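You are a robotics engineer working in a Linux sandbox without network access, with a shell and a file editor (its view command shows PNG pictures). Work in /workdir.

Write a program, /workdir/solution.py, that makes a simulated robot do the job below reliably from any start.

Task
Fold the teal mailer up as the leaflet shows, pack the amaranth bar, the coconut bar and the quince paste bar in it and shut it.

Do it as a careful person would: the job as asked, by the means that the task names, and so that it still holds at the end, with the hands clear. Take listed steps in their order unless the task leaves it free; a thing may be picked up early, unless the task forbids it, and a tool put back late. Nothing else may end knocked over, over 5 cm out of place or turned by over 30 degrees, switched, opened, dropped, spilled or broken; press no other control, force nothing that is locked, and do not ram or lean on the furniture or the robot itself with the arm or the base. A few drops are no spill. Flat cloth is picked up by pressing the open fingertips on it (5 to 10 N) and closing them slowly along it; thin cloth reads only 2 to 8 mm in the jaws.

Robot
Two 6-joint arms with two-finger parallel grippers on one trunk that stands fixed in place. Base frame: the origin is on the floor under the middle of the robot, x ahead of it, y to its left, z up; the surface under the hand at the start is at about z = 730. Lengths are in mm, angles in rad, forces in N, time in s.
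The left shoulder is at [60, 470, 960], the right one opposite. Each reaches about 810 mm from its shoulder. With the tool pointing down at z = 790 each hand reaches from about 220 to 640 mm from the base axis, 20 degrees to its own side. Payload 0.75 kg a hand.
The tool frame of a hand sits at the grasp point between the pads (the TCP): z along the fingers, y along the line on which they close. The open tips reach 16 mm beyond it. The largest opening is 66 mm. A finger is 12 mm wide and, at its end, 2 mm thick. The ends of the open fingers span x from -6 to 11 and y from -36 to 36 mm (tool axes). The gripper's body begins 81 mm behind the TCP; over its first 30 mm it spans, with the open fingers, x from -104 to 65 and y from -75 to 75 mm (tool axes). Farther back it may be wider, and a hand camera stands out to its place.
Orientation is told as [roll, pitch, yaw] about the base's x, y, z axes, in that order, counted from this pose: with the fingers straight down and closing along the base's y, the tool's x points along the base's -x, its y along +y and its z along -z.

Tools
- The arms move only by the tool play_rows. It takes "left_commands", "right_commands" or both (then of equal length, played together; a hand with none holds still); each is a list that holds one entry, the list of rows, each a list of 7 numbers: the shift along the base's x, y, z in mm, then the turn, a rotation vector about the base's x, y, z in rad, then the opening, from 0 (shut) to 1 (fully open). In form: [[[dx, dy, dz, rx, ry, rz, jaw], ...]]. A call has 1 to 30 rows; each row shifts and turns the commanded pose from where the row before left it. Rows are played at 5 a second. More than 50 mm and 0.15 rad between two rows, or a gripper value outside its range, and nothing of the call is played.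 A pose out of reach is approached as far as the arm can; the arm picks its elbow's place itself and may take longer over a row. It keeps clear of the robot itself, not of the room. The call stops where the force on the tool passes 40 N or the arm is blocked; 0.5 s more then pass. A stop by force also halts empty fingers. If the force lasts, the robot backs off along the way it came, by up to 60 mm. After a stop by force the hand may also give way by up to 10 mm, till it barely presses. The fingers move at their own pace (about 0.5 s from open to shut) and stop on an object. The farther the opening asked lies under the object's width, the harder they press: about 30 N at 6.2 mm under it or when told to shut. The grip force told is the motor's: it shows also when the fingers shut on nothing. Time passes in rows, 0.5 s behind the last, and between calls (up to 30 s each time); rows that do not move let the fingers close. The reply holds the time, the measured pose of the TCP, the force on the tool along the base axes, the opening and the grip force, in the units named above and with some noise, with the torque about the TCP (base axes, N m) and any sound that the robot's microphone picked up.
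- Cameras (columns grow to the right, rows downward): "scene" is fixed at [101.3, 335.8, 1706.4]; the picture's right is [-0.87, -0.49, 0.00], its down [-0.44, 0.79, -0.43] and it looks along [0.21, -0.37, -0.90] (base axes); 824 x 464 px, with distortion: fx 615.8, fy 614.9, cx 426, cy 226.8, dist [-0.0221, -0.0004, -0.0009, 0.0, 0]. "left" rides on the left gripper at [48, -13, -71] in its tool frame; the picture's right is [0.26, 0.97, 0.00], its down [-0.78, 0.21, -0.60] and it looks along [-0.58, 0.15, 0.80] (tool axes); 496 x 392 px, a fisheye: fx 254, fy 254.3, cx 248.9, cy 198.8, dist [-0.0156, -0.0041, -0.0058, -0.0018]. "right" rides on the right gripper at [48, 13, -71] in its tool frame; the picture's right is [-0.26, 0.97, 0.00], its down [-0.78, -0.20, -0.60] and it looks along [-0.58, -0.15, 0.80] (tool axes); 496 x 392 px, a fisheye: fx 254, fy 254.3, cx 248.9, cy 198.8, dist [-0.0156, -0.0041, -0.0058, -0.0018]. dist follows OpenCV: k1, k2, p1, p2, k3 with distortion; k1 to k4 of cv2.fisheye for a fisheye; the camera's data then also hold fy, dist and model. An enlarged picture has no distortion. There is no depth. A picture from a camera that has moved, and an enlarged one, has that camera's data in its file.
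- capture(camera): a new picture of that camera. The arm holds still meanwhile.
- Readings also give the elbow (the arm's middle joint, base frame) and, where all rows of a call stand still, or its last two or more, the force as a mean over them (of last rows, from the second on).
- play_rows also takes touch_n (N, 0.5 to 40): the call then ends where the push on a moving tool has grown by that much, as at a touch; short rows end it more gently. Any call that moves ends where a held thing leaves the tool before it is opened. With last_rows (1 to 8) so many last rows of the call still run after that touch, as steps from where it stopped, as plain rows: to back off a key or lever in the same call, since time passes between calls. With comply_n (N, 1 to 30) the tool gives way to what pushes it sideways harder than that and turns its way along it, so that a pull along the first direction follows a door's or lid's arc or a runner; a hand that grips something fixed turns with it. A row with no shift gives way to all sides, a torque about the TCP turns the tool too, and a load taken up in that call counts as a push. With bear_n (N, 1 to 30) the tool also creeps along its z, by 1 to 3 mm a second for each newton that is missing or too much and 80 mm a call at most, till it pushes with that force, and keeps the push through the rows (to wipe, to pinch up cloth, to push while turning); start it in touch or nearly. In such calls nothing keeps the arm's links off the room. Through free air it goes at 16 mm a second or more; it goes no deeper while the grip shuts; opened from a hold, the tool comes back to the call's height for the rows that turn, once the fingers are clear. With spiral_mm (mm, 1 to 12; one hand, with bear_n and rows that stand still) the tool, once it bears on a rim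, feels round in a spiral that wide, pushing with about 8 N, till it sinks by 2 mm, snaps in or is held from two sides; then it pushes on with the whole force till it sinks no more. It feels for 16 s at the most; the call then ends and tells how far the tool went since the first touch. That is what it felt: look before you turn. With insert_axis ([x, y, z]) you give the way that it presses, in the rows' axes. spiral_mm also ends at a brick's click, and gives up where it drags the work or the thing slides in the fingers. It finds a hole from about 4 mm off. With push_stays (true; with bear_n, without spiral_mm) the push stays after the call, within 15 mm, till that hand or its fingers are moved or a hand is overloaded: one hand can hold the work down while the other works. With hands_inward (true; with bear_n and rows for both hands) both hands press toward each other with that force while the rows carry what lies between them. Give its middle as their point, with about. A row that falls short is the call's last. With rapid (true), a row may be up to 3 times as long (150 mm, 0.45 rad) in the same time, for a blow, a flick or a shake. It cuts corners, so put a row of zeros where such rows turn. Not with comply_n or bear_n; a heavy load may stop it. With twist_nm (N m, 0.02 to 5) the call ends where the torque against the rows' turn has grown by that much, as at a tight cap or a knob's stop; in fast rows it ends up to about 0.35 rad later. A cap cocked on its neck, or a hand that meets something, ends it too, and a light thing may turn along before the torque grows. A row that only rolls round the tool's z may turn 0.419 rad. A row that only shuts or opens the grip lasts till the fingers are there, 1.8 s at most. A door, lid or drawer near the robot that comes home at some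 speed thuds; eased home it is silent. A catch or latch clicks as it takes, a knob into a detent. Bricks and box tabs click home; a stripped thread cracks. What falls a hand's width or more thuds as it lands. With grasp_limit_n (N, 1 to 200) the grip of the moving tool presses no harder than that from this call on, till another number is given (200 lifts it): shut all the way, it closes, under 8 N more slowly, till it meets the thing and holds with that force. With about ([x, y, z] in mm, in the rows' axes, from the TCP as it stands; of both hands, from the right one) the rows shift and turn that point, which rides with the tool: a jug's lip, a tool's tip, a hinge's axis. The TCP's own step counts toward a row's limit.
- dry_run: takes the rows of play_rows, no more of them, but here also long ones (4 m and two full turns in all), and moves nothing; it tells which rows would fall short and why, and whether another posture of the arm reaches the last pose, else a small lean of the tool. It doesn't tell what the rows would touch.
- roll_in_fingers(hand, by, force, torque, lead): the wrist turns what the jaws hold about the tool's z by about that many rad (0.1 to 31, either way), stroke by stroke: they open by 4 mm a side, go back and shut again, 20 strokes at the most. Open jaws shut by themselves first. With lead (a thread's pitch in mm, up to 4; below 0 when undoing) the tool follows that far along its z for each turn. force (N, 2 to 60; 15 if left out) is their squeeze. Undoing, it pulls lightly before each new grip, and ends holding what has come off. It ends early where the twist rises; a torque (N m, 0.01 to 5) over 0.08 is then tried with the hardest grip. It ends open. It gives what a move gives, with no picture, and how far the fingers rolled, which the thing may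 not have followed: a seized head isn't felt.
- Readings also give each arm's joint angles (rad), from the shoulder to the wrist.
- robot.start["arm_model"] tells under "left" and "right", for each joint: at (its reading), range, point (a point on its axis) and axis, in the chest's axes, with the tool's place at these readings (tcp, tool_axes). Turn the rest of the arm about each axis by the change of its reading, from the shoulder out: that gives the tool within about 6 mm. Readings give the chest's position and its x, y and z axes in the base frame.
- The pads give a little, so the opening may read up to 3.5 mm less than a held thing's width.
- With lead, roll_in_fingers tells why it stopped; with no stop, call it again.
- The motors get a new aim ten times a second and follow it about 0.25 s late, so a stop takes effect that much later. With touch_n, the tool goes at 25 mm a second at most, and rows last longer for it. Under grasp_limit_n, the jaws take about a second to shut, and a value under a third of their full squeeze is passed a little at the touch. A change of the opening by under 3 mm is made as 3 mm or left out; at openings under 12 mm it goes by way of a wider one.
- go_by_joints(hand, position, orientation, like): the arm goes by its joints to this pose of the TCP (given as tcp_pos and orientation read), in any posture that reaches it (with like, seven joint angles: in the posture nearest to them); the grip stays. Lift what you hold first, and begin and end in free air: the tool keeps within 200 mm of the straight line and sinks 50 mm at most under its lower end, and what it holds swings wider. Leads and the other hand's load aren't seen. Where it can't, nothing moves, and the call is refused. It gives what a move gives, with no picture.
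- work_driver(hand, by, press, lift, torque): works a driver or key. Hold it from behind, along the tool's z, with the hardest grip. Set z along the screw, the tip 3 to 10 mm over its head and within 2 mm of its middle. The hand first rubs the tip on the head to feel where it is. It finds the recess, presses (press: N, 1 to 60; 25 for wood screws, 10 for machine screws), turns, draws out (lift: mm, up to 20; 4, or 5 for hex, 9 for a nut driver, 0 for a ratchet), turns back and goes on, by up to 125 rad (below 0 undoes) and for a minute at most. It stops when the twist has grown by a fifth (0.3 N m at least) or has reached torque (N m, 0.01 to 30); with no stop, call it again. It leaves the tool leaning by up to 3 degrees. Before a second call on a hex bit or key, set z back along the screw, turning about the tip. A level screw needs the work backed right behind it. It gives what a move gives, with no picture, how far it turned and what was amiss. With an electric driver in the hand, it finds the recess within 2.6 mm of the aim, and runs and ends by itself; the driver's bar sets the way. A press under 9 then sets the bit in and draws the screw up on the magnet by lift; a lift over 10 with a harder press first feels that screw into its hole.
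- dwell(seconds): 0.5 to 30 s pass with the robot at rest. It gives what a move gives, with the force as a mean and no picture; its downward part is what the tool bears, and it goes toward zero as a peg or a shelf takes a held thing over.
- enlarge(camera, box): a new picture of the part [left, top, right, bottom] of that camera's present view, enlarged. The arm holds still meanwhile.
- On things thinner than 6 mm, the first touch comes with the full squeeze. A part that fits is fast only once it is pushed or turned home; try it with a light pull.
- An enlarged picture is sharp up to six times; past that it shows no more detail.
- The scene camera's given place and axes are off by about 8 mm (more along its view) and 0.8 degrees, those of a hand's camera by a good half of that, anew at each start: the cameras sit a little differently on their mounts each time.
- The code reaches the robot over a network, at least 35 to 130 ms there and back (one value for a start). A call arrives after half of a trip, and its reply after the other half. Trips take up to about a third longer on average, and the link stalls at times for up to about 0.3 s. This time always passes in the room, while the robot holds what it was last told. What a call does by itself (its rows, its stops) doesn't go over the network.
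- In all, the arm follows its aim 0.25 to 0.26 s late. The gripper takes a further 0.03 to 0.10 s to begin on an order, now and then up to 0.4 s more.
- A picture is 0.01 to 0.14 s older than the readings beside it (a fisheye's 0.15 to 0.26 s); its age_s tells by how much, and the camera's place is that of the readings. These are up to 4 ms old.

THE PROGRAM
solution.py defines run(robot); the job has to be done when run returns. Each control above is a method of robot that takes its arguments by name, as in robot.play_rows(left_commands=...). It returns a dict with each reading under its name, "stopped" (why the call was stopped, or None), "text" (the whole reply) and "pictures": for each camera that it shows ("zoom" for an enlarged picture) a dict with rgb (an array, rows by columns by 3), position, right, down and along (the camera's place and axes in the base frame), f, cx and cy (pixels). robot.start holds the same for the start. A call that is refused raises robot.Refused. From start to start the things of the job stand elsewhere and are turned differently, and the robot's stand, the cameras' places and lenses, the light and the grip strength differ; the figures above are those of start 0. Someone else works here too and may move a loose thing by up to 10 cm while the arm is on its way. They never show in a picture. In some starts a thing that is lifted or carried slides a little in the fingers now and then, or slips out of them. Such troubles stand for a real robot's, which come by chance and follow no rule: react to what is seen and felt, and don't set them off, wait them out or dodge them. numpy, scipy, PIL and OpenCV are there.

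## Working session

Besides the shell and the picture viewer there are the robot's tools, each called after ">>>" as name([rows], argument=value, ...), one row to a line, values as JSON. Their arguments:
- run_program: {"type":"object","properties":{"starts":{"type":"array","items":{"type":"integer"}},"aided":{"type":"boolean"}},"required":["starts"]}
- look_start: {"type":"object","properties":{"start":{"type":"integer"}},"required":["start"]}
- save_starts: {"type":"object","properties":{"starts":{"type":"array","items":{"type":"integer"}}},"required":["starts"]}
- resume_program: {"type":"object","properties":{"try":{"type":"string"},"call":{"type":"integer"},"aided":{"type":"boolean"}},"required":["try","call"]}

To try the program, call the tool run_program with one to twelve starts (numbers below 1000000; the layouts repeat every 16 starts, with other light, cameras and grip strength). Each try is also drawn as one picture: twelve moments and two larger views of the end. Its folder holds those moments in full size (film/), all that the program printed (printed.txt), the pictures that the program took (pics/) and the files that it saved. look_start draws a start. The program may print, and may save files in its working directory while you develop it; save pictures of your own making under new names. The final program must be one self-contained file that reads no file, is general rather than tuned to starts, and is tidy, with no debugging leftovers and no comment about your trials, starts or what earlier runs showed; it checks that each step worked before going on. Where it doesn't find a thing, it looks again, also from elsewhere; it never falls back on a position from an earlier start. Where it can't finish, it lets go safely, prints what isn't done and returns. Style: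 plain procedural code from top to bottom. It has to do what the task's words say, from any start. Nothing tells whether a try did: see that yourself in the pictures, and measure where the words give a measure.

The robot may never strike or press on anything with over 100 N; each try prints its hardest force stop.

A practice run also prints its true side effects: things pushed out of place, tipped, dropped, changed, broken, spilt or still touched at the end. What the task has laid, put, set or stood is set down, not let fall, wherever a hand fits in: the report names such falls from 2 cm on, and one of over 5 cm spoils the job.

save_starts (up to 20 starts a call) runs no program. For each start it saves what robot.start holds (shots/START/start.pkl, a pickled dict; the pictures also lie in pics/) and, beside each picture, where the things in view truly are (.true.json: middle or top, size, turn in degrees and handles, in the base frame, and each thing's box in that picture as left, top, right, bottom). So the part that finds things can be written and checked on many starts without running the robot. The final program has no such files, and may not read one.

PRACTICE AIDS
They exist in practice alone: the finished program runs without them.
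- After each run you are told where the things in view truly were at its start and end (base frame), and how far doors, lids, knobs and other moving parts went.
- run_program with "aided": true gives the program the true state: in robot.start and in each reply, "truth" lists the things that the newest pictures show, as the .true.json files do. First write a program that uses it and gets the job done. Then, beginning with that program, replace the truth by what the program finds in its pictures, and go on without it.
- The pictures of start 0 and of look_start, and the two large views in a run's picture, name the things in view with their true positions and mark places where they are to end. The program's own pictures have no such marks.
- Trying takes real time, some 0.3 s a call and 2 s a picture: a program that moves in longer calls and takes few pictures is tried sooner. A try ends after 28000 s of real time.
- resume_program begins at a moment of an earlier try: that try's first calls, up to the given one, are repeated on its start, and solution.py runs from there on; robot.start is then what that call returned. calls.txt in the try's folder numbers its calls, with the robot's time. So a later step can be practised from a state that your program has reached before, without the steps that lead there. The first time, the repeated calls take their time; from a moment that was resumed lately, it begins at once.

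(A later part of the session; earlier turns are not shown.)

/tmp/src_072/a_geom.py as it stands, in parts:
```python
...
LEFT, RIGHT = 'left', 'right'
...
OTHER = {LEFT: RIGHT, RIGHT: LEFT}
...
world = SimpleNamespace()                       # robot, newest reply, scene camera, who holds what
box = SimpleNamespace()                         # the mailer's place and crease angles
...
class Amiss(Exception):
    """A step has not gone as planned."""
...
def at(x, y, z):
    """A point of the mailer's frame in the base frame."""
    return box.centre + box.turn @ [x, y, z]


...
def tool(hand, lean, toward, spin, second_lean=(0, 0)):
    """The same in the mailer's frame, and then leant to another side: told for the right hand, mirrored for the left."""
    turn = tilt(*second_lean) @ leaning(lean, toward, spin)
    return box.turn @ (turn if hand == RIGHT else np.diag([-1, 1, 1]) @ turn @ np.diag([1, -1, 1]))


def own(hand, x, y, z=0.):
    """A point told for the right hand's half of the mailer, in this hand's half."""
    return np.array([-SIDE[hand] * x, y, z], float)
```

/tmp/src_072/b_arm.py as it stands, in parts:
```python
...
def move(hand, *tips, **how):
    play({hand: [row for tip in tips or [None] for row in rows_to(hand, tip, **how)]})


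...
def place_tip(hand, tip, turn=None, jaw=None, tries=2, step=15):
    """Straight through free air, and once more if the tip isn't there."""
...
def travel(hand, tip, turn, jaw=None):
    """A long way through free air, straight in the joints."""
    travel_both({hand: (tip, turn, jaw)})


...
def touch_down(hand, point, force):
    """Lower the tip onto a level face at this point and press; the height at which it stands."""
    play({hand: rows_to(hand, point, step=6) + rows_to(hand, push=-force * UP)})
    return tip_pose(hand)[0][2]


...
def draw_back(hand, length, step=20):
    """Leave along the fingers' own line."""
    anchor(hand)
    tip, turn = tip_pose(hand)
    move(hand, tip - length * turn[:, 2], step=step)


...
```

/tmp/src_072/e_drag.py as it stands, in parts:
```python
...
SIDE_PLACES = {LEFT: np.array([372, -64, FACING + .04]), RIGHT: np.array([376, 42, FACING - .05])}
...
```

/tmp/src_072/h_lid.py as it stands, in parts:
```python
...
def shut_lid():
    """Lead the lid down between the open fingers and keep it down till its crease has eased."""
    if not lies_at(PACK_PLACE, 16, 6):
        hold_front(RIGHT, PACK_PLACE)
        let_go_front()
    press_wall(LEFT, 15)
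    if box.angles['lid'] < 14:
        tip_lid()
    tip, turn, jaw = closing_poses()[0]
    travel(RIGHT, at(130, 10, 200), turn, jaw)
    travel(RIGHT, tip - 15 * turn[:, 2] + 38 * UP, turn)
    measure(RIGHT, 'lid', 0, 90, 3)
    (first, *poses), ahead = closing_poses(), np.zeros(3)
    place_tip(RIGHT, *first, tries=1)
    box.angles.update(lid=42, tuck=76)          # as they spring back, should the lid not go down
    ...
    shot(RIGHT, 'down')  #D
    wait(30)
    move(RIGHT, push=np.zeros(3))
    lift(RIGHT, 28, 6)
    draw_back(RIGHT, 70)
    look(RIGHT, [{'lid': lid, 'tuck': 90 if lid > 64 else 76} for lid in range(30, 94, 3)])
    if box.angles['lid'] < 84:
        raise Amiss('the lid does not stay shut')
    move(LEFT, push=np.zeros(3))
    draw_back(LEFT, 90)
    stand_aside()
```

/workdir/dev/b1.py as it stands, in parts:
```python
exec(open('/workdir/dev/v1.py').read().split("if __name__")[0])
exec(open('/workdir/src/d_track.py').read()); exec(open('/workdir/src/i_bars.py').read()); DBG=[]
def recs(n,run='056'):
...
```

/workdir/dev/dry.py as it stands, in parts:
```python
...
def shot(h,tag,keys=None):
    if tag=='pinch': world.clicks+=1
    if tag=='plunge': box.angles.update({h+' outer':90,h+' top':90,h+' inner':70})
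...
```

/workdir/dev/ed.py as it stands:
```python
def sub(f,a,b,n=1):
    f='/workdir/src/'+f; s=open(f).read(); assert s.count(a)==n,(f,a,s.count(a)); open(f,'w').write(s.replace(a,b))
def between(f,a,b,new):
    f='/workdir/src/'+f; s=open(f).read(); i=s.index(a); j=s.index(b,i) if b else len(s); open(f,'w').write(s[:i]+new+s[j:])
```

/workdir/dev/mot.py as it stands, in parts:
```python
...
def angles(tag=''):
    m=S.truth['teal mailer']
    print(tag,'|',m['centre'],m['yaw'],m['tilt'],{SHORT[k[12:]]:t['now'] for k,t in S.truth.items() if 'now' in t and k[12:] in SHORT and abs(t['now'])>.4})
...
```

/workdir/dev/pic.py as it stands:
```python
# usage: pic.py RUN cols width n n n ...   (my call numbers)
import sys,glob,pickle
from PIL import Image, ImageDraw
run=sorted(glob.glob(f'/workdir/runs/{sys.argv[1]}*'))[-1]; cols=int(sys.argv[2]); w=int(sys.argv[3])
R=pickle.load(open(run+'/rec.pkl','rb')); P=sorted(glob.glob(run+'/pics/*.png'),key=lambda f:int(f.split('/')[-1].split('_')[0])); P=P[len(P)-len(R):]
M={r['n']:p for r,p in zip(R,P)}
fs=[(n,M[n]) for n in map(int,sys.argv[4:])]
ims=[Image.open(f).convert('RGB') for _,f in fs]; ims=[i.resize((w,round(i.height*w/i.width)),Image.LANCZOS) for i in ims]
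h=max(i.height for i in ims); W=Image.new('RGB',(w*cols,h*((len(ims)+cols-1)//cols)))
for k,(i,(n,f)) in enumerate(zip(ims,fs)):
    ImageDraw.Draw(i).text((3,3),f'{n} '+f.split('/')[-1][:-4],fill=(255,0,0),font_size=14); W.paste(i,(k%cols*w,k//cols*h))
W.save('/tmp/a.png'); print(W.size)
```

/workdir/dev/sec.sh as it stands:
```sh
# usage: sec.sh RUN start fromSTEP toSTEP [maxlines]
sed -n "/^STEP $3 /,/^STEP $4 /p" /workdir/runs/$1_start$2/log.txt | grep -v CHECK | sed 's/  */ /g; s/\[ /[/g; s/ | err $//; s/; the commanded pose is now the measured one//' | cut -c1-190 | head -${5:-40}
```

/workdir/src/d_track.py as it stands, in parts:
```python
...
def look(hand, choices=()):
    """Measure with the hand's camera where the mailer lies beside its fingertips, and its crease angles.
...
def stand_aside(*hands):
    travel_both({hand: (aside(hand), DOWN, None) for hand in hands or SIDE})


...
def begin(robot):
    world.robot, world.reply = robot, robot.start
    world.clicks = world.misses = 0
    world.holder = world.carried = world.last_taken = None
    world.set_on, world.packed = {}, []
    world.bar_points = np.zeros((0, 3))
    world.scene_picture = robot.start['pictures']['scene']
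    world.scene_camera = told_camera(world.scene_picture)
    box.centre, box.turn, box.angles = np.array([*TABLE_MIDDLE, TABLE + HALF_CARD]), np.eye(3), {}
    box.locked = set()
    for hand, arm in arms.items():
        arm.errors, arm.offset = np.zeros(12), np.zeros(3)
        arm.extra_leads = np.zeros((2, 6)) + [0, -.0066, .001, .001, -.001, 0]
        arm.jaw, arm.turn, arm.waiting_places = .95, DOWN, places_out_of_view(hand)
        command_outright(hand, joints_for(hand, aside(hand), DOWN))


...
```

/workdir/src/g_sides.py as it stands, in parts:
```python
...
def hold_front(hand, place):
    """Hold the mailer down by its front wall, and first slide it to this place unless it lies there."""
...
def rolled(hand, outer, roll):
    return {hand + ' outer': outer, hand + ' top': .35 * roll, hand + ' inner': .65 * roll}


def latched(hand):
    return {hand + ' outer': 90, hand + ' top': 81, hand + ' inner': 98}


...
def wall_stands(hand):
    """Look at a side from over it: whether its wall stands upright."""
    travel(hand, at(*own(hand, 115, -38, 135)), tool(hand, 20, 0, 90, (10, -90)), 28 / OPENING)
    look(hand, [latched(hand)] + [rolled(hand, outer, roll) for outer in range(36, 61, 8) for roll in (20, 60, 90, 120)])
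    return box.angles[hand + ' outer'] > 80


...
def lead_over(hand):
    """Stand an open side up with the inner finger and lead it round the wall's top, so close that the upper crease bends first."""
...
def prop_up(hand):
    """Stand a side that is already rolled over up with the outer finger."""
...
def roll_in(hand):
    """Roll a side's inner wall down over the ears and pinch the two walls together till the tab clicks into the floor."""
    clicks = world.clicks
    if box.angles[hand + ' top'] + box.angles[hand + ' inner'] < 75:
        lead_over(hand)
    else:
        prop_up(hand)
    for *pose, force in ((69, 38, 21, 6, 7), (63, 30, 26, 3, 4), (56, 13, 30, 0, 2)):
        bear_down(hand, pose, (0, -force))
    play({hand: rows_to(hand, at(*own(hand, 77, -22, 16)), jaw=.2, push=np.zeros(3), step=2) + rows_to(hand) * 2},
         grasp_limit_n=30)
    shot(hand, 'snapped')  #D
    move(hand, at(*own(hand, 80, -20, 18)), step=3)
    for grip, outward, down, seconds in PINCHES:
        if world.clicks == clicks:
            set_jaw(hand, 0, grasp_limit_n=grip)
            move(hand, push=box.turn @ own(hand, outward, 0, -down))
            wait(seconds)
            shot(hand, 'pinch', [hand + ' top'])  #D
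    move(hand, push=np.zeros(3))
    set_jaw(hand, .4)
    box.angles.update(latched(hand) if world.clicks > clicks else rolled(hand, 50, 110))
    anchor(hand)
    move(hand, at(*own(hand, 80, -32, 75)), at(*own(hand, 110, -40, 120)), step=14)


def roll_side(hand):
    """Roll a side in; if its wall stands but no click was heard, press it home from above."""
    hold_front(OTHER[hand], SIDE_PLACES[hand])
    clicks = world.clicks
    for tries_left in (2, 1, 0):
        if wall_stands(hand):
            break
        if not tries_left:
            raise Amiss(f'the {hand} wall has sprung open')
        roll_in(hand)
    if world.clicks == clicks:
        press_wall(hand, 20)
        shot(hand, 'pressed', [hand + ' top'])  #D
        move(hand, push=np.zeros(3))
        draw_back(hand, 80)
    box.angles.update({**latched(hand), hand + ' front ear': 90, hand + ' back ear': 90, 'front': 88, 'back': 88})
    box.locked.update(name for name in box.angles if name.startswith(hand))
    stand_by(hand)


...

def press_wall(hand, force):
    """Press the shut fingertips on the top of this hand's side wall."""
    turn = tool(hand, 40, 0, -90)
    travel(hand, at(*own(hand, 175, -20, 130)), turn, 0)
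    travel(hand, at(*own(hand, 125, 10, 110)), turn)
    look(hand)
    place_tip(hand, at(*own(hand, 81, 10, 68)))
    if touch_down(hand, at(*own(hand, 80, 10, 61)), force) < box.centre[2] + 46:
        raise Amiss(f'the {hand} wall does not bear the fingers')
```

```bash
cd /workdir; sh dev/sec.sh 073 88 12 16 100 | cut -c1-190 | head -75; python3 dev/pic.py 073_start8 3 500 414 416 527
```

```text
STEP 12 roll the left side over
[333 t=665] look l 214 0.9 [3 1 1] (371,-58,-87,t0)
[337 t=673] landed LFear=90 Ltop=6 Louter=90 (370,-58,-87,t0) tip [-93 -16 72] miss [1 1 1] F [-6 -2 2] w 27.7
[339 t=675] plunge Linner=32 Ltop=13 (370,-58,-87,t0) tip [-80 -17 83] miss [5 0 0] F [-7 -3 1] w 41.6
[341 t=677] plunge Linner=68 Ltop=18 (370,-58,-87,t0) tip [-69 -17 62] miss [2 -1 -3] F [-5 -2 4] w 42.1
[343 t=679] plunge Linner=109 Ltop=15 Louter=84 LBear=94 (370,-58,-87,t0) tip [-80 -17 45] miss [-3 -1 -4] F [4 2 8] w 42.6
[345 t=681] plunge Linner=137 Louter=90 LBear=90 (370,-58,-87,t0) tip [-79 -19 36] miss [0 -1 -5] F [-1 0 3] w 28.9
[347 t=683] plunge Ltop=20 (370,-58,-87,t0) tip [-77 -19 36] miss [2 -1 -1] F [-2 -2 6] w 21.4
[349 t=684] plunge Ltop=18 (370,-58,-87,t0) tip [-74 -20 29] miss [2 -2 -1] F [-4 -3 2] w 24.8
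[351 t=687] plunge Linner=135 (370,-58,-87,t0) tip [-70 -18 12] miss [1 0 -1] F [-2 -1 2] w 30.6
[353 t=689] snapped Linner=124 Ltop=48 (368,-57,-86,t0) tip [-78 -22 12] miss [-1 0 -4] F [9 5 -6] w 14.0
 TEXT 354 stopped in row 2 (left hand): the held thing left the tool
[361 t=698] pinch Linner=118 Ltop=62 (369,-58,-86,t0) tip [-81 -20 15] miss [-1 0 -3] F [12 5 18] w 8.5
[365 t=703] pinch Linner=112 Ltop=68 (367,-56,-86,t0) tip [-83 -23 13] miss [-3 -3 -5] F [21 4 21] w 8.6
[369 t=707] pinch Linner=107 Ltop=73 (366,-55,-85,t0) tip [-84 -24 13] miss [-4 -4 -5] F [23 4 21] w 8.6
[374 t=715] look l 156 0.88 [0 1 0] (368,-58,-87,t0) Linner=78 LFear=84 Ltop=40 Louter=52
[378 t=722] propped LFear=90 Louter=90 (368,-58,-87,t0) tip [-56 -18 60] miss [0 2 0] F [-8 -4 3] w 60.8
[380 t=724] plunge Linner=89 Ltop=42 Louter=84 (369,-59,-87,t0) tip [-77 -20 47] miss [-3 -2 -5] F [5 3 -2] w 26.0
[382 t=725] plunge Linner=102 Ltop=51 Louter=88 (369,-59,-87,t0) tip [-76 -19 38] miss [0 -2 -4] F [-4 -2 2] w 23.0
[384 t=728] plunge Linner=117 Ltop=57 Louter=90 (369,-59,-87,t0) tip [-82 -21 29] miss [-3 -3 -7] F [-5 -2 2] w 20.3
[386 t=730] plunge Linner=108 Ltop=54 (369,-59,-87,t0) tip [-78 -20 25] miss [-2 -2 -5] F [-3 -3 2] w 26.5
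[388 t=732] plunge Ltop=52 (369,-59,-87,t0) tip [-71 -19 12] miss [0 -1 -1] F [-4 -2 1] w 29.6
[390 t=734] snapped Linner=120 Ltop=56 (369,-60,-87,t0) tip [-79 -21 14] miss [-2 1 -2] F [7 5 -3] w 13.9
[395 t=740] pinch Linner=117 Ltop=62 (368,-59,-87,t0) tip [-80 -23 14] miss [0 -3 -4] F [18 7 21] w 8.5
[399 t=745] pinch Linner=112 Ltop=68 (366,-56,-86,t0) tip [-83 -26 14] miss [-3 -6 -4] F [22 6 22] w 8.5
[403 t=749] pinch Linner=108 Ltop=72 (366,-55,-86,t0) tip [-84 -27 13] miss [-4 -7 -5] F [22 5 22] w 8.6
[408 t=757] look l 150 0.91 [0 0 0] (368,-58,-87,t0) Linner=77 LFear=84 Ltop=40 Louter=52
[408 t=757] AMISS roll the left side over | the left wall has sprung open | at ['roll_side']
[426 t=815] look r 91 0.96 [1 1 -1] (368,-58,-87,t0) front=84 LBear=87 | err tuck=-17
[431 t=825] look l 161 0.9 [-1 -1 1] (367,-58,-87,t0) front=86 back=82 | err LBear=5
[435 t=832] propped LFear=89 Louter=87 LBear=92 (367,-58,-88,t0) tip [-59 -21 58] miss [-3 -1 -1] F [-7 -2 0] w 59.9
[437 t=835] plunge Linner=91 Louter=84 LBear=88 (367,-58,-88,t0) tip [-77 -21 48] miss [-4 -4 -4] F [5 1 -1] w 27.3
[439 t=836] plunge Linner=108 Ltop=54 Louter=89 (367,-58,-88,t0) tip [-80 -22 36] miss [-4 -4 -6] F [-4 -3 1] w 24.4
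[441 t=838] plunge Linner=119 Ltop=60 LBear=90 (367,-58,-88,t0) tip [-85 -23 29] miss [-5 -5 -8] F [-4 -1 3] w 21.8
[443 t=840] plunge Linner=112 Ltop=57 (367,-58,-88,t0) tip [-81 -22 24] miss [-5 -4 -5] F [-6 -3 2] w 25.7
[445 t=842] plunge Linner=108 Ltop=54 (367,-58,-88,t0) tip [-74 -20 11] miss [-3 -2 -2] F [-6 -3 1] w 28.9
[447 t=844] snapped Linner=120 (367,-58,-88,t0) tip [-78 -23 13] miss [-1 -1 -3] F [8 4 -2] w 13.3
[452 t=850] pinch Linner=118 Ltop=62 (366,-58,-87,t0) tip [-81 -25 14] miss [-1 -5 -4] F [16 6 16] w 8.5
[456 t=855] pinch Linner=110 Ltop=70 (364,-56,-87,t0) tip [-83 -27 13] miss [-3 -7 -5] F [24 6 22] w 8.7
[460 t=859] pinch Linner=108 Ltop=73 (363,-54,-86,t0) tip [-84 -29 12] miss [-4 -9 -6] F [25 4 21] w 8.5
[465 t=867] look l 155 0.89 [1 2 0] (364,-57,-88,t0) Linner=77 LFear=84 Ltop=40 Louter=52
[469 t=874] propped LFear=89 Louter=88 LBear=92 (364,-57,-88,t0) tip [-58 -19 59] miss [-2 1 0] F [-6 -2 2] w 60.5
[471 t=876] plunge Linner=89 Ltop=42 Louter=84 LBear=88 (364,-57,-88,t0) tip [-77 -19 48] miss [-3 -2 -5] F [4 3 -2] w 25.7
[473 t=877] plunge Linner=106 Ltop=52 Louter=89 (364,-57,-88,t0) tip [-78 -20 37] miss [-2 -2 -5] F [-4 -2 2] w 23.0
[475 t=880] plunge Linner=117 Ltop=59 (364,-57,-88,t0) tip [-83 -22 29] miss [-4 -4 -8] F [-4 -3 2] w 20.4
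[477 t=882] plunge Linner=108 Ltop=56 (364,-57,-88,t0) tip [-79 -20 25] miss [-3 -2 -4] F [-6 -3 0] w 26.7
[479 t=884] plunge Ltop=54 (364,-57,-88,t0) tip [-73 -20 12] miss [-2 -2 -1] F [-4 -4 2] w 29.6
[481 t=886] snapped Linner=119 Ltop=56 Louter=90 (365,-58,-88,t0) tip [-78 -23 14] miss [-1 -1 -2] F [8 3 -3] w 13.3
[486 t=892] pinch Linner=117 Ltop=63 LBear=90 (364,-58,-88,t0) tip [-80 -22 15] miss [0 -2 -3] F [18 7 18] w 8.5
[490 t=896] pinch Linner=108 Ltop=72 (363,-56,-87,t0) tip [-82 -24 13] miss [-2 -4 -5] F [28 7 22] w 8.6
[494 t=900] pinch Linner=101 Ltop=79 (361,-54,-86,t0) tip [-83 -26 13] miss [-3 -6 -5] F [24 4 20] w 8.7
[499 t=908] look l 138 0.93 [-1 1 0] (363,-57,-88,t0) Linner=109 Ltop=70 | err Linner=-11 LFear=-7 Ltop=11
[503 t=919] look l 108 0.76 [2 -1 1] (363,-57,-88,t0) Linner=76 LFear=84 Ltop=40 Louter=52 LBear=86 | err Linner=22 Ltop=41 Louter=37 LBear=7
[507 t=924] pressed Ltop=42 LBear=84 (363,-57,-88,t0) tip [-82 9 60] miss [-2 -1 -1] F [1 2 27] w 0.0
STEP 13 lean the lid clear of the right side
[513 t=940] look l 85 0.65 [8 2 -2] (363,-58,-88,t0) LBear=86 | err Linner=21 LFear=6 Ltop=39 Louter=38
[513 t=940] look l 81 0.64 [10 0 -6] (363,-58,-88,t0) | err Linner=21 LFear=6 Ltop=39 Louter=38
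[513 t=940] look l 75 0.58 [7 2 -4] (363,-58,-88,t0) | err Linner=21 LFear=6 Ltop=39 Louter=38 RBear=-10
[516 t=950] bent Linner=74 back=63 lid=7 tuck=74 (363,-58,-88,t0) tip [-29 63 173] miss [3 -2 1] F [-7 -6 -1] w 0.0
[518 t=953] look l 107 0.61 [-7 -2 0] (363,-58,-88,t0) | err Linner=24 LFear=6 Ltop=39 Louter=39 back=10 lid=-12
[518 t=953] look l 79 0.43 [0 -3 -14] (363,-58,-88,t0) | err Linner=24 LFear=6 Ltop=39 Louter=39 back=13 lid=-7
[518 t=953] look l 115 0.64 [-7 2 -1] (363,-58,-88,t0) | err Linner=24 LFear=6 Ltop=39 Louter=39 back=5 RBear=-17 lid=-7
STEP 14 raise the right side
[525 t=972] look l 46 0.88 [3 -4 -1] (364,-54,-88,t0) front=84 back=65 | err Linner=24 LFear=6 Ltop=39 Louter=39 RBear=-17 lid=-7
[534 t=997] look r 118 0.85 [1 1 -1] (372,45,-93,t0) front=87 Louter=50 back=66 LBear=90 | err Linner=22 LFear=6 Ltop=39 Louter=40 RBear=-17 lid=-7
[539 t=1006] prising (372,46,-93,t0) tip [155 -30 48] miss [-6 -3 -5] F [4 -2 1] w 39.5
[541 t=1008] prised (372,46,-93,t0) tip [177 -26 55] miss [-1 1 -1] F [-5 4 -3] w 39.5
[543 t=1009] look r 107 0.86 [2 -1 0] (372,46,-93,t0) | err Linner=22 LFear=6 Ltop=39 Louter=40 back=5 RBear=-17 lid=-7
[549 t=1019] prising Rinner=14 (373,49,-92,t0) tip [155 -31 50] miss [-6 -4 -2] F [4 -3 0] w 39.5
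[551 t=1021] prised (373,49,-92,t0) tip [179 -27 56] miss [1 0 1] F [-4 2 -2] w 39.5
[553 t=1022] look r 104 0.85 [3 -5 -1] (373,49,-92,t0) | err Linner=22 LFear=6 Ltop=39 Louter=40 RBear=-17 lid=-7
[556 t=1030] up RFear=90 Router=90 Rtop=10 Rinner=32 (373,49,-92,t0) tip [34 -25 107] miss [-1 -1 3] F [7 -3 2] w 39.5
[560 t=1037] look r 122 0.71 [-5 0 -4] (373,49,-92,t0) RFear=88 Router=49 Rtop=1 Rinner=16 | err Linner=22 LFear=6 Ltop=39 Louter=40 Router=-6 Rtop=9 Rinner=5
[560 t=1037] look r 135 0.77 [-7 2 -4] (373,49,-92,t0) | err Linner=22 LFear=6 Ltop=39 Louter=40 Rtop=8
STEP 15 roll the right side overTraceback (most recent call last):
  File "/workdir/dev/pic.py", line 7, in <module>
    fs=[(n,M[n]) for n in map(int,sys.argv[4:])]
           ~^^^
KeyError: 414
```

View /tmp/a.png

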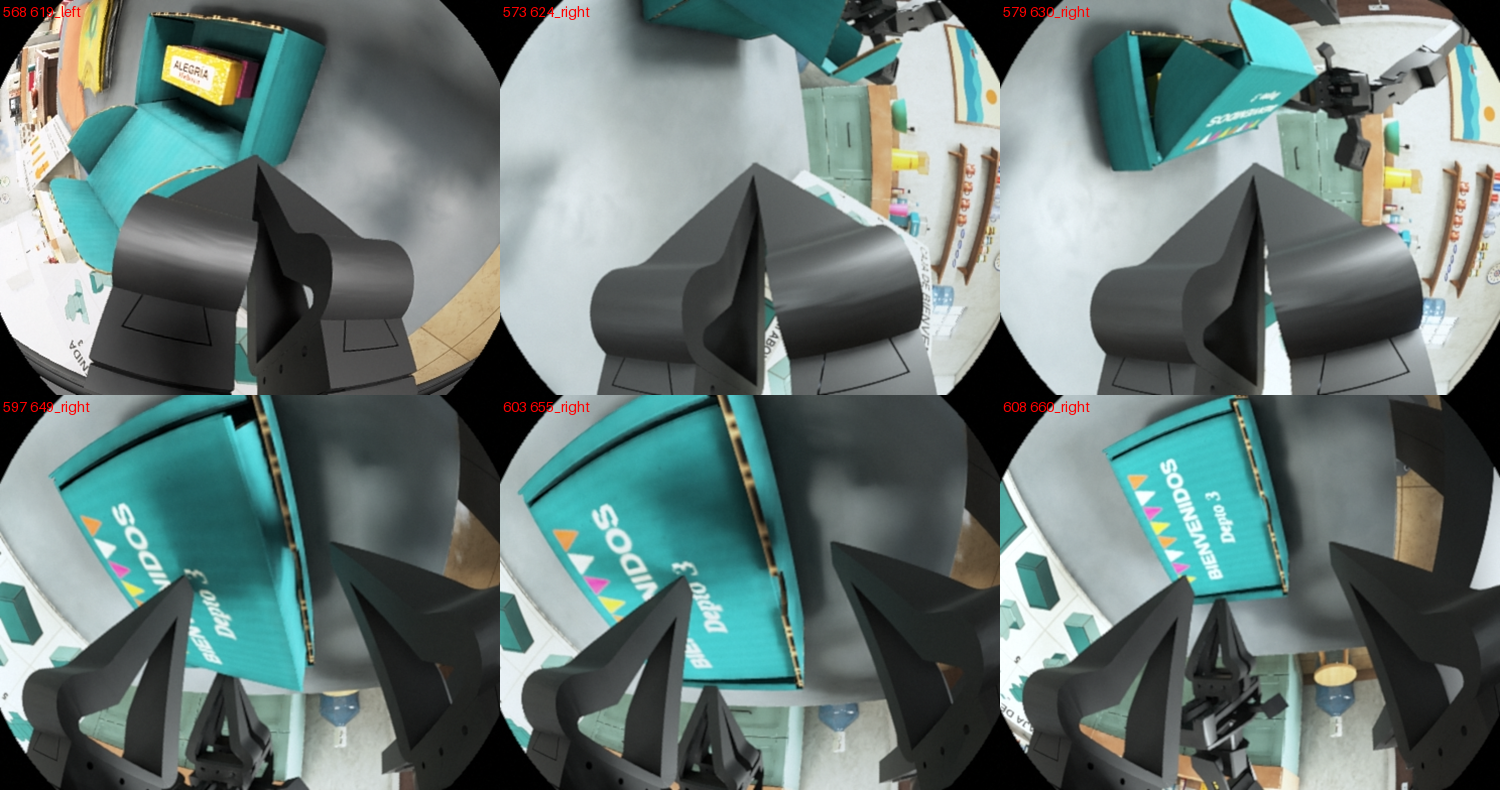

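```bash
cd /workdir; cat dev/pic.py; ls runs/073_start8/pics | wc -l; ls runs/073_start8/pics | tail -4; grep -c . runs/073_start8/calls.txt; for s in 100 64 8 97 16 23 24 27 29 32 34; do echo -n "$s: "; sh dev/sec.sh 073 $s 12 13 | grep look | head -1 | cut -c1-120| sed 's/\[.*\] look//; s/(.*)//' | tr '\n' ' '; sh dev/sec.sh 073 $s 15 16 | grep look | head -1 | cut -c1-120 | sed 's/\[.*\] look//; s/(.*)//'; done
```

```text
# usage: pic.py RUN cols width n n n ...   (my call numbers)
import sys,glob,pickle
from PIL import Image, ImageDraw
run=sorted(glob.glob(f'/workdir/runs/{sys.argv[1]}*'))[-1]; cols=int(sys.argv[2]); w=int(sys.argv[3])
R=pickle.load(open(run+'/rec.pkl','rb')); P=sorted(glob.glob(run+'/pics/*.png'),key=lambda f:int(f.split('/')[-1].split('_')[0])); P=P[len(P)-len(R):]
M={r['n']:p for r,p in zip(R,P)}
fs=[(n,M[n]) for n in map(int,sys.argv[4:])]
ims=[Image.open(f).convert('RGB') for _,f in fs]; ims=[i.resize((w,round(i.height*w/i.width)),Image.LANCZOS) for i in ims]
h=max(i.height for i in ims); W=Image.new('RGB',(w*cols,h*((len(ims)+cols-1)//cols)))
for k,(i,(n,f)) in enumerate(zip(ims,fs)):
    ImageDraw.Draw(i).text((3,3),f'{n} '+f.split('/')[-1][:-4],fill=(255,0,0),font_size=14); W.paste(i,(k%cols*w,k//cols*h))
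W.save('/tmp/a.png'); print(W.size)
456
843_right.json
843_right.png
848_right.json
848_right.png
792
100:  l 176 0.96 [0 0 0]   r 119 0.88 [0 0 1] 
64:  l 143 0.87 [0 0 0]   r 158 0.95 [0 1 0]  | err Linner=5 Ltop=-6 Rinner=6 Rtop=-7
8:  l 155 0.82 [4 5 1]  front=87 | err Louter=-7 Ltop=8 RFear=6  r 182 0.77 [1 1 0]  | err Router=-18 Rtop=32 Rinner=31
97:  l 177 0.81 [0 0 1]  | err RFear=5  r 141 0.86 [0 0 2] 
16:  l 191 0.81 [0 1 0]   r 152 0.91 [0 0 0]  | err Rtop=5 Linner=5 Ltop=-6
23:  l 209 0.91 [0 1 -1]   r 168 0.96 [1 0 1]  | err Rtop=6 Rinner=-8
24:  l 201 0.93 [0 1 1]  | err RFear=6  r 158 0.94 [1 0 1] 
27:  l 171 0.92 [4 2 1]  front=88  r 166 0.98 [0 0 1]  | err Rinner=-5
29:  l 124 0.81 [3 -2 2]   r 153 0.96 [0 0 1] 
32:  l 207 0.93 [0 1 0]   r 159 0.92 [0 0 1]  | err Rtop=6 Rinner=-8
34:  l 190 0.9 [0 0 0]   r 146 0.91 [0 0 1]  | err Rinner=-9 Rtop=6
```

```bash
cd /workdir; python3 - <<'EOF'
exec(open('/workdir/dev/ed.py').read())
sub('g_sides.py','''    look(hand, [latched(hand)] + [rolled(hand, outer, roll) for outer in range(36, 61, 8) for roll in (20, 60, 90, 120)])
''','''    rolls = (60, 90, 120) if hand in box.rolled_over else (20, 35)
    look(hand, [latched(hand)] + [rolled(hand, outer, roll) for outer in range(36, 61, 8) for roll in rolls])
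''')
sub('g_sides.py','''    if box.angles[hand + ' top'] + box.angles[hand + ' inner'] < 75:
        lead_over(hand)
    else:
        prop_up(hand)
''','''    if hand in box.rolled_over:
        prop_up(hand)
    else:
        lead_over(hand)
        box.rolled_over.add(hand)
''')
sub('d_track.py','    box.locked = set()\n','    box.rolled_over, box.locked = set(), set()\n')
between('g_sides.py','def roll_side(hand):','    box.angles.update({**latched(hand), hand','''def roll_side(hand):
    """Roll a side in; if its wall stands but no click was heard, press it home from above."""
    hold_front(OTHER[hand], SIDE_PLACES[hand])
    clicks = world.clicks
    for tries_left in (2, 1, 0):
        if wall_stands(hand) and world.clicks == clicks:
            press_wall(hand, 40, 18)
            shot(hand, 'pressed', [hand + ' top'])  #D
            move(hand, push=np.zeros(3))
            draw_back(hand, 80)
            wall_stands(hand)
        if box.angles[hand + ' outer'] > 80:
            break
        if not tries_left:
            raise Amiss(f'the {hand} wall has sprung open')
        roll_in(hand)
''')
between('g_sides.py','def press_wall(hand, force):',None,'''def press_wall(hand, lean, force):
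    """Press the shut fingers, leant outward, on the top of this hand's side wall."""
    turn = tool(hand, lean, 0, -90)
    travel(hand, at(*own(hand, 175, -20, 130)), turn, 0)
    travel(hand, at(*own(hand, 125, 10, 110)), turn)
    look(hand)
    place_tip(hand, at(*own(hand, 81, 10, 68)))
    if touch_down(hand, at(*own(hand, 80, 10, 61)), force) < box.centre[2] + 46:
        raise Amiss(f'the {hand} wall does not bear the fingers')
''')
sub('h_lid.py','''    press_wall(LEFT, 15)
''','''    press_wall(LEFT, 68, 14)                    # the finger lies flat on the wall: its end could catch in the card
    shot(LEFT, 'holding', ['left top'])  #D
''')
sub('h_lid.py','''    move(LEFT, push=np.zeros(3))
    draw_back(LEFT, 90)
    stand_aside()
''','''    shot(LEFT, 'holding', ['left top'])  #D
    move(LEFT, push=np.zeros(3))
    move(LEFT, at(-95, 10, 72), at(-135, 10, 120), step=12)
    look(LEFT)
    stand_aside()
''')
EOF
sh dev/mk.sh g1; S=17 python3 dev/dry.py 22 | cut -c1-190 | grep "^22 l\|!!"
```

```text
22 l L1610 press_wall>travel body (99, '') fing (62, 'left wing') hand 99 low 76 plat 62 q2 0.64 q5 0.77 q46 1.9
22 l L1610 press_wall>place_tip>move body (81, 'rail/left wing') fing (6, 'left top') hand 99 low 34 plat 99 q2 0.79 q5 0.89 q46 2.1
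22 l L1610 press_wall>touch_down body (77, 'rail/left wing') fing (-1, 'left outer') hand 99 low 27 plat 99 q2 0.80 q5 0.90 q46 2.1
22 l L1638 move body (84, 'cube/left outer') fing (-1, 'left outer') hand 99 low 27 plat 99 q2 0.80 q5 0.90 q46 2.1
22 l L1639 move body (93, 'cube/left outer') fing (6, 'left outer') hand 99 low 32 plat 99 q2 0.78 q5 0.90 q46 2.1
22 l L1641 stand_aside body (99, '') fing (83, 'left outer') hand 99 low 98 plat 97 q2 0.56 q5 0.96 q46 1.8
```

>>> run_program(starts=[23,64,100,8,35,36,37,39,41,43,45,46], aided=true)

```text
start 23: the program ran to its end; ended at 1189 s after 611 calls; force stops 0; side effects: none; picture: runs/074_start23/film.png
truly, at the start (base frame, mm): teal mailer middle [331.0, -114.0, 731.0], turned -60.0 degrees; amaranth bar middle [432.0, 159.0, 738.0], turned -179.0 degrees; teal mailer inside top [334.0, -112.0, 733.0], turned -60.0 degrees; coconut bar middle [312.0, 124.0, 738.0], turned -46.0 degrees; quince paste bar middle [577.0, 141.0, 738.0], turned -154.0 degrees; teal mailer left lid wing middle [423.0, 47.0, 731.0], turned to 0.0 degrees (shut 90.0, open 0.0); teal mailer back wall middle [401.0, -73.0, 731.0], turned to -0.0 degrees (shut 90.0, open 0.0); teal mailer front wall middle [261.0, -155.0, 731.0], turned to 0.0 degrees (shut 90.0, open 0.0); teal mailer left outer wall middle [274.0, -16.0, 731.0], turned to -0.0 degrees (shut 90.0, open 0.0); teal mailer left back ear middle [348.0, 14.0, 731.0], turned to 0.0 degrees (shut 90.0, open 0.0); teal mailer right outer wall middle [388.0, -212.0, 731.0], turned to -0.0 degrees (shut 90.0, open 0.0); teal mailer left front ear middle [211.0, -66.0, 731.0], turned to -0.0 degrees (shut 90.0, open 0.0); teal mailer right back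 ear middle [451.0, -163.0, 731.0], turned to 0.0 degrees (shut 90.0, open 0.0); teal mailer left wall top middle [258.0, 12.0, 731.0], turned to -0.0 degrees (shut 90.0, open 0.0); teal mailer right front ear middle [313.0, -243.0, 731.0], turned to -0.0 degrees (shut 90.0, open 0.0); teal mailer left inner wall middle [241.0, 40.0, 731.0], turned to -0.0 degrees (shut 90.0, open 0.0)
truly, at the end (base frame, mm): teal mailer middle [373.0, -44.0, 731.0], turned -91.0 degrees; amaranth bar middle [371.0, -50.0, 757.0], turned 90.0 degrees; teal mailer inside top [377.0, -44.0, 733.0], turned -91.0 degrees; coconut bar middle [373.0, -47.0, 773.0], turned -91.0 degrees; quince paste bar middle [370.0, -48.0, 741.0], turned 90.0 degrees; folded t-shirt middle [383.0, -435.0, 761.0], turned -89.0 degrees; folded t-shirt middle [375.0, -443.0, 740.0], turned -91.0 degrees; teal mailer right wall top middle [372.0, -124.0, 791.0], turned to 87.0 degrees (shut 90.0, open 0.0); teal mailer left wall top middle [374.0, 37.0, 791.0], turned to 84.1 degrees (shut 90.0, open 0.0); teal mailer right outer wall middle [372.0, -127.0, 761.0], turned to 89.5 degrees (shut 90.0, open 0.0); teal mailer right front ear middle [343.0, -123.0, 760.0], turned to 89.4 degrees (shut 90.0, open 0.0); teal mailer right inner wall middle [373.0, -120.0, 762.0], turned to 92.3 degrees (shut 90.0, open 0.0); teal mailer right lid wing middle [374.0, -113.0, 767.0], turned to 95.6 degrees (shut 90.0, open 0.0); teal mailer right back ear middle [401.0, -124.0, 759.0], turned to 89.5 degrees (shut 90.0, open 0.0); teal mailer left outer wall middle [374.0, 40.0, 761.0], turned to 89.6 degrees (shut 90.0, open 0.0); teal mailer left front ear middle [345.0, 37.0, 760.0], turned to 89.4 degrees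 (shut 90.0, open 0.0)
truly, parts that move: teal mailer left lid wing turns from 90 (shut) to 0 (open) degrees: 0 at the start, 0 to 162.8 on the way, 96.4 at the end; teal mailer back wall turns from 90 (shut) to 0 (open) degrees: -0 at the start, -0 to 93.8 on the way, 91.2 at the end; teal mailer front wall turns from 90 (shut) to 0 (open) degrees: 0 at the start, 0 to 139.7 on the way, 89.2 at the end; teal mailer left outer wall turns from 90 (shut) to 0 (open) degrees: -0 at the start, -0 to 90.6 on the way, 89.6 at the end; teal mailer left back ear turns from 90 (shut) to 0 (open) degrees: 0 at the start, -8.2 to 153.2 on the way, 89.5 at the end; teal mailer right outer wall turns from 90 (shut) to 0 (open) degrees: -0 at the start, -0 to 90.5 on the way, 89.5 at the end; teal mailer left front ear turns from 90 (shut) to 0 (open) degrees: -0 at the start, -10.1 to 141.5 on the way, 89.4 at the end; teal mailer right back ear turns from 90 (shut) to 0 (open) degrees: 0 at the start, -1.1 to 143.9 on the way, 89.5 at the end

start 64: the program ran to its end; ended at 1384 s after 679 calls; force stops 0; side effects: gift box left roll is still touched; picture: runs/074_start64/film.png
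truly, at the start (base frame, mm): teal mailer middle [243.0, -29.0, 731.0], turned -93.0 degrees; amaranth bar middle [468.0, 235.0, 738.0], turned 36.0 degrees; teal mailer inside top [247.0, -29.0, 733.0], turned -93.0 degrees; coconut bar middle [345.0, 233.0, 738.0], turned -76.0 degrees; quince paste bar middle [437.0, 145.0, 738.0], turned -8.0 degrees; teal mailer back wall middle [324.0, -34.0, 731.0], turned to -0.0 degrees (shut 90.0, open 0.0); teal mailer left inner wall middle [253.0, 148.0, 731.0], turned to -0.0 degrees (shut 90.0, open 0.0); teal mailer left back ear middle [328.0, 69.0, 731.0], turned to 0.0 degrees (shut 90.0, open 0.0); teal mailer left wall top middle [251.0, 116.0, 731.0], turned to -0.0 degrees (shut 90.0, open 0.0); teal mailer lid middle [404.0, -38.0, 731.0], turned to -0.0 degrees (shut 90.0, open 0.0); teal mailer right back ear middle [317.0, -136.0, 731.0], turned to 0.0 degrees (shut 90.0, open 0.0); teal mailer left outer wall middle [249.0, 84.0, 731.0], turned to -0.0 degrees (shut 90.0, open 0.0); teal mailer right outer wall middle [237.0, -142.0, 731.0], turned to -0.0 degrees (shut 90.0, open 0.0); teal mailer front wall middle [163.0, -25.0, 731.0], turned to -0.0 degrees (shut 90.0, open 0.0); teal mailer left lid wing middle [409.0, 55.0, 731.0], turned to 0.0 degrees (shut 90.0, open 0.0); teal mailer right lid wing middle [399.0, -131.0, 731.0], turned to 0.0 degrees (shut 90.0, open 0.0)
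truly, at the end (base frame, mm): teal mailer middle [343.0, 317.0, 872.0], turned -48.0 degrees; teal mailer left wall top middle [339.0, 265.0, 962.0], turned to 68.5 degrees (shut 90.0, open 0.0); teal mailer left outer wall middle [337.0, 295.0, 960.0], turned to 85.2 degrees (shut 90.0, open 0.0); teal mailer left inner wall middle [340.0, 280.0, 936.0], turned to 66.3 degrees (shut 90.0, open 0.0); teal mailer left lid wing middle [339.0, 275.0, 933.0], turned to 135.7 degrees (shut 90.0, open 0.0); teal mailer lid middle [346.0, 255.0, 878.0], turned to 84.9 degrees (shut 90.0, open 0.0); teal mailer back wall middle [395.0, 290.0, 879.0], turned to 91.3 degrees (shut 90.0, open 0.0); teal mailer tuck flap middle [296.0, 276.0, 872.0], turned to 94.4 degrees (shut 90.0, open 0.0); teal mailer front wall middle [292.0, 286.0, 871.0], turned to 89.3 degrees (shut 90.0, open 0.0); teal mailer right inner wall middle [350.0, 279.0, 799.0], turned to 98.5 degrees (shut 90.0, open 0.0); teal mailer right wall top middle [352.0, 251.0, 798.0], turned to 80.9 degrees (shut 90.0, open 0.0); teal mailer right outer wall middle [351.0, 280.0, 792.0], turned to 89.6 degrees (shut 90.0, open 0.0); folded t-shirt middle [333.0, -385.0, 761.0], turned -89.0 degrees; folded t-shirt middle [325.0, -393.0, 740.0], turned -91.0 degrees; green peg middle [276.0, -543.0, 738.0], turned 2.0 degrees
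truly, parts that move: teal mailer back wall turns from 90 (shut) to 0 (open) degrees: -0 at the start, -0 to 95 on the way, 91.3 at the end; teal mailer left inner wall turns from 90 (shut) to 0 (open) degrees: -0 at the start, -0 to 109 on the way, 66.3 at the end; teal mailer left back ear turns from 90 (shut) to 0 (open) degrees: 0 at the start, -15.5 to 151.9 on the way, 89.2 at the end; teal mailer left wall top turns from 90 (shut) to 0 (open) degrees: -0 at the start, -0.1 to 93.7 on the way, 68.5 at the end; teal mailer lid turns from 90 (shut) to 0 (open) degrees: -0 at the start, -82.5 to 91.4 on the way, 84.9 at the end; teal mailer right back ear turns from 90 (shut) to 0 (open) degrees: 0 at the start, -2.4 to 143.8 on the way, 89.4 at the end; teal mailer left outer wall turns from 90 (shut) to 0 (open) degrees: -0 at the start, -0 to 90.5 on the way, 85.2 at the end; teal mailer right outer wall turns from 90 (shut) to 0 (open) degrees: -0 at the start, -0 to 90.5 on the way, 89.6 at the end
shut the lid: the left camera does not see the mailer as it should lie
shut the lid: a move was cut short (out of reach)
shut the lid: a move was cut short (out of reach)
shut the lid: a move was cut short (out of reach)
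shut the lid: it found no way there; nothing moved

start 100: the program ran to its end; ended at 1355 s after 673 calls; force stops 0; side effects: gift box left roll is still touched; picture: runs/074_start100/film.png
truly, at the start (base frame, mm): teal mailer middle [347.0, -99.0, 731.0], turned -66.0 degrees; amaranth bar middle [437.0, 149.0, 738.0], turned -96.0 degrees; teal mailer inside top [350.0, -97.0, 733.0], turned -66.0 degrees; coconut bar middle [350.0, 193.0, 738.0], turned 164.0 degrees; quince paste bar middle [604.0, 192.0, 738.0], turned -162.0 degrees; teal mailer left inner wall middle [275.0, 64.0, 731.0], turned to -0.0 degrees (shut 90.0, open 0.0); teal mailer left wall top middle [288.0, 35.0, 731.0], turned to -0.0 degrees (shut 90.0, open 0.0); teal mailer left back ear middle [378.0, 27.0, 731.0], turned to 0.0 degrees (shut 90.0, open 0.0); teal mailer left outer wall middle [301.0, 5.0, 731.0], turned to -0.0 degrees (shut 90.0, open 0.0); teal mailer left lid wing middle [456.0, 52.0, 731.0], turned to 0.0 degrees (shut 90.0, open 0.0); teal mailer front wall middle [273.0, -131.0, 731.0], turned to 0.0 degrees (shut 90.0, open 0.0); teal mailer left front ear middle [233.0, -37.0, 731.0], turned to -0.0 degrees (shut 90.0, open 0.0); teal mailer back wall middle [421.0, -66.0, 731.0], turned to -0.0 degrees (shut 90.0, open 0.0); teal mailer right front ear middle [315.0, -224.0, 731.0], turned to -0.0 degrees (shut 90.0, open 0.0); teal mailer lid middle [493.0, -34.0, 731.0], turned to -0.0 degrees (shut 90.0, open 0.0); teal mailer right outer wall middle [393.0, -202.0, 731.0], turned to -0.0 degrees (shut 90.0, open 0.0)
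truly, at the end (base frame, mm): teal mailer middle [346.0, 315.0, 870.0], turned -51.0 degrees; teal mailer left wall top middle [341.0, 264.0, 961.0], turned to 70.4 degrees (shut 90.0, open 0.0); teal mailer left outer wall middle [340.0, 295.0, 958.0], turned to 84.7 degrees (shut 90.0, open 0.0); teal mailer left inner wall middle [343.0, 277.0, 933.0], turned to 61.3 degrees (shut 90.0, open 0.0); teal mailer lid middle [349.0, 253.0, 877.0], turned to 85.1 degrees (shut 90.0, open 0.0); teal mailer back wall middle [398.0, 288.0, 877.0], turned to 91.3 degrees (shut 90.0, open 0.0); teal mailer tuck flap middle [299.0, 274.0, 870.0], turned to 94.2 degrees (shut 90.0, open 0.0); teal mailer front wall middle [296.0, 284.0, 869.0], turned to 89.2 degrees (shut 90.0, open 0.0); teal mailer right inner wall middle [354.0, 276.0, 797.0], turned to 98.1 degrees (shut 90.0, open 0.0); teal mailer right wall top middle [355.0, 247.0, 797.0], turned to 81.6 degrees (shut 90.0, open 0.0); teal mailer right outer wall middle [355.0, 276.0, 790.0], turned to 89.6 degrees (shut 90.0, open 0.0); folded t-shirt middle [383.0, -435.0, 761.0], turned -89.0 degrees; folded t-shirt middle [375.0, -443.0, 740.0], turned -91.0 degrees
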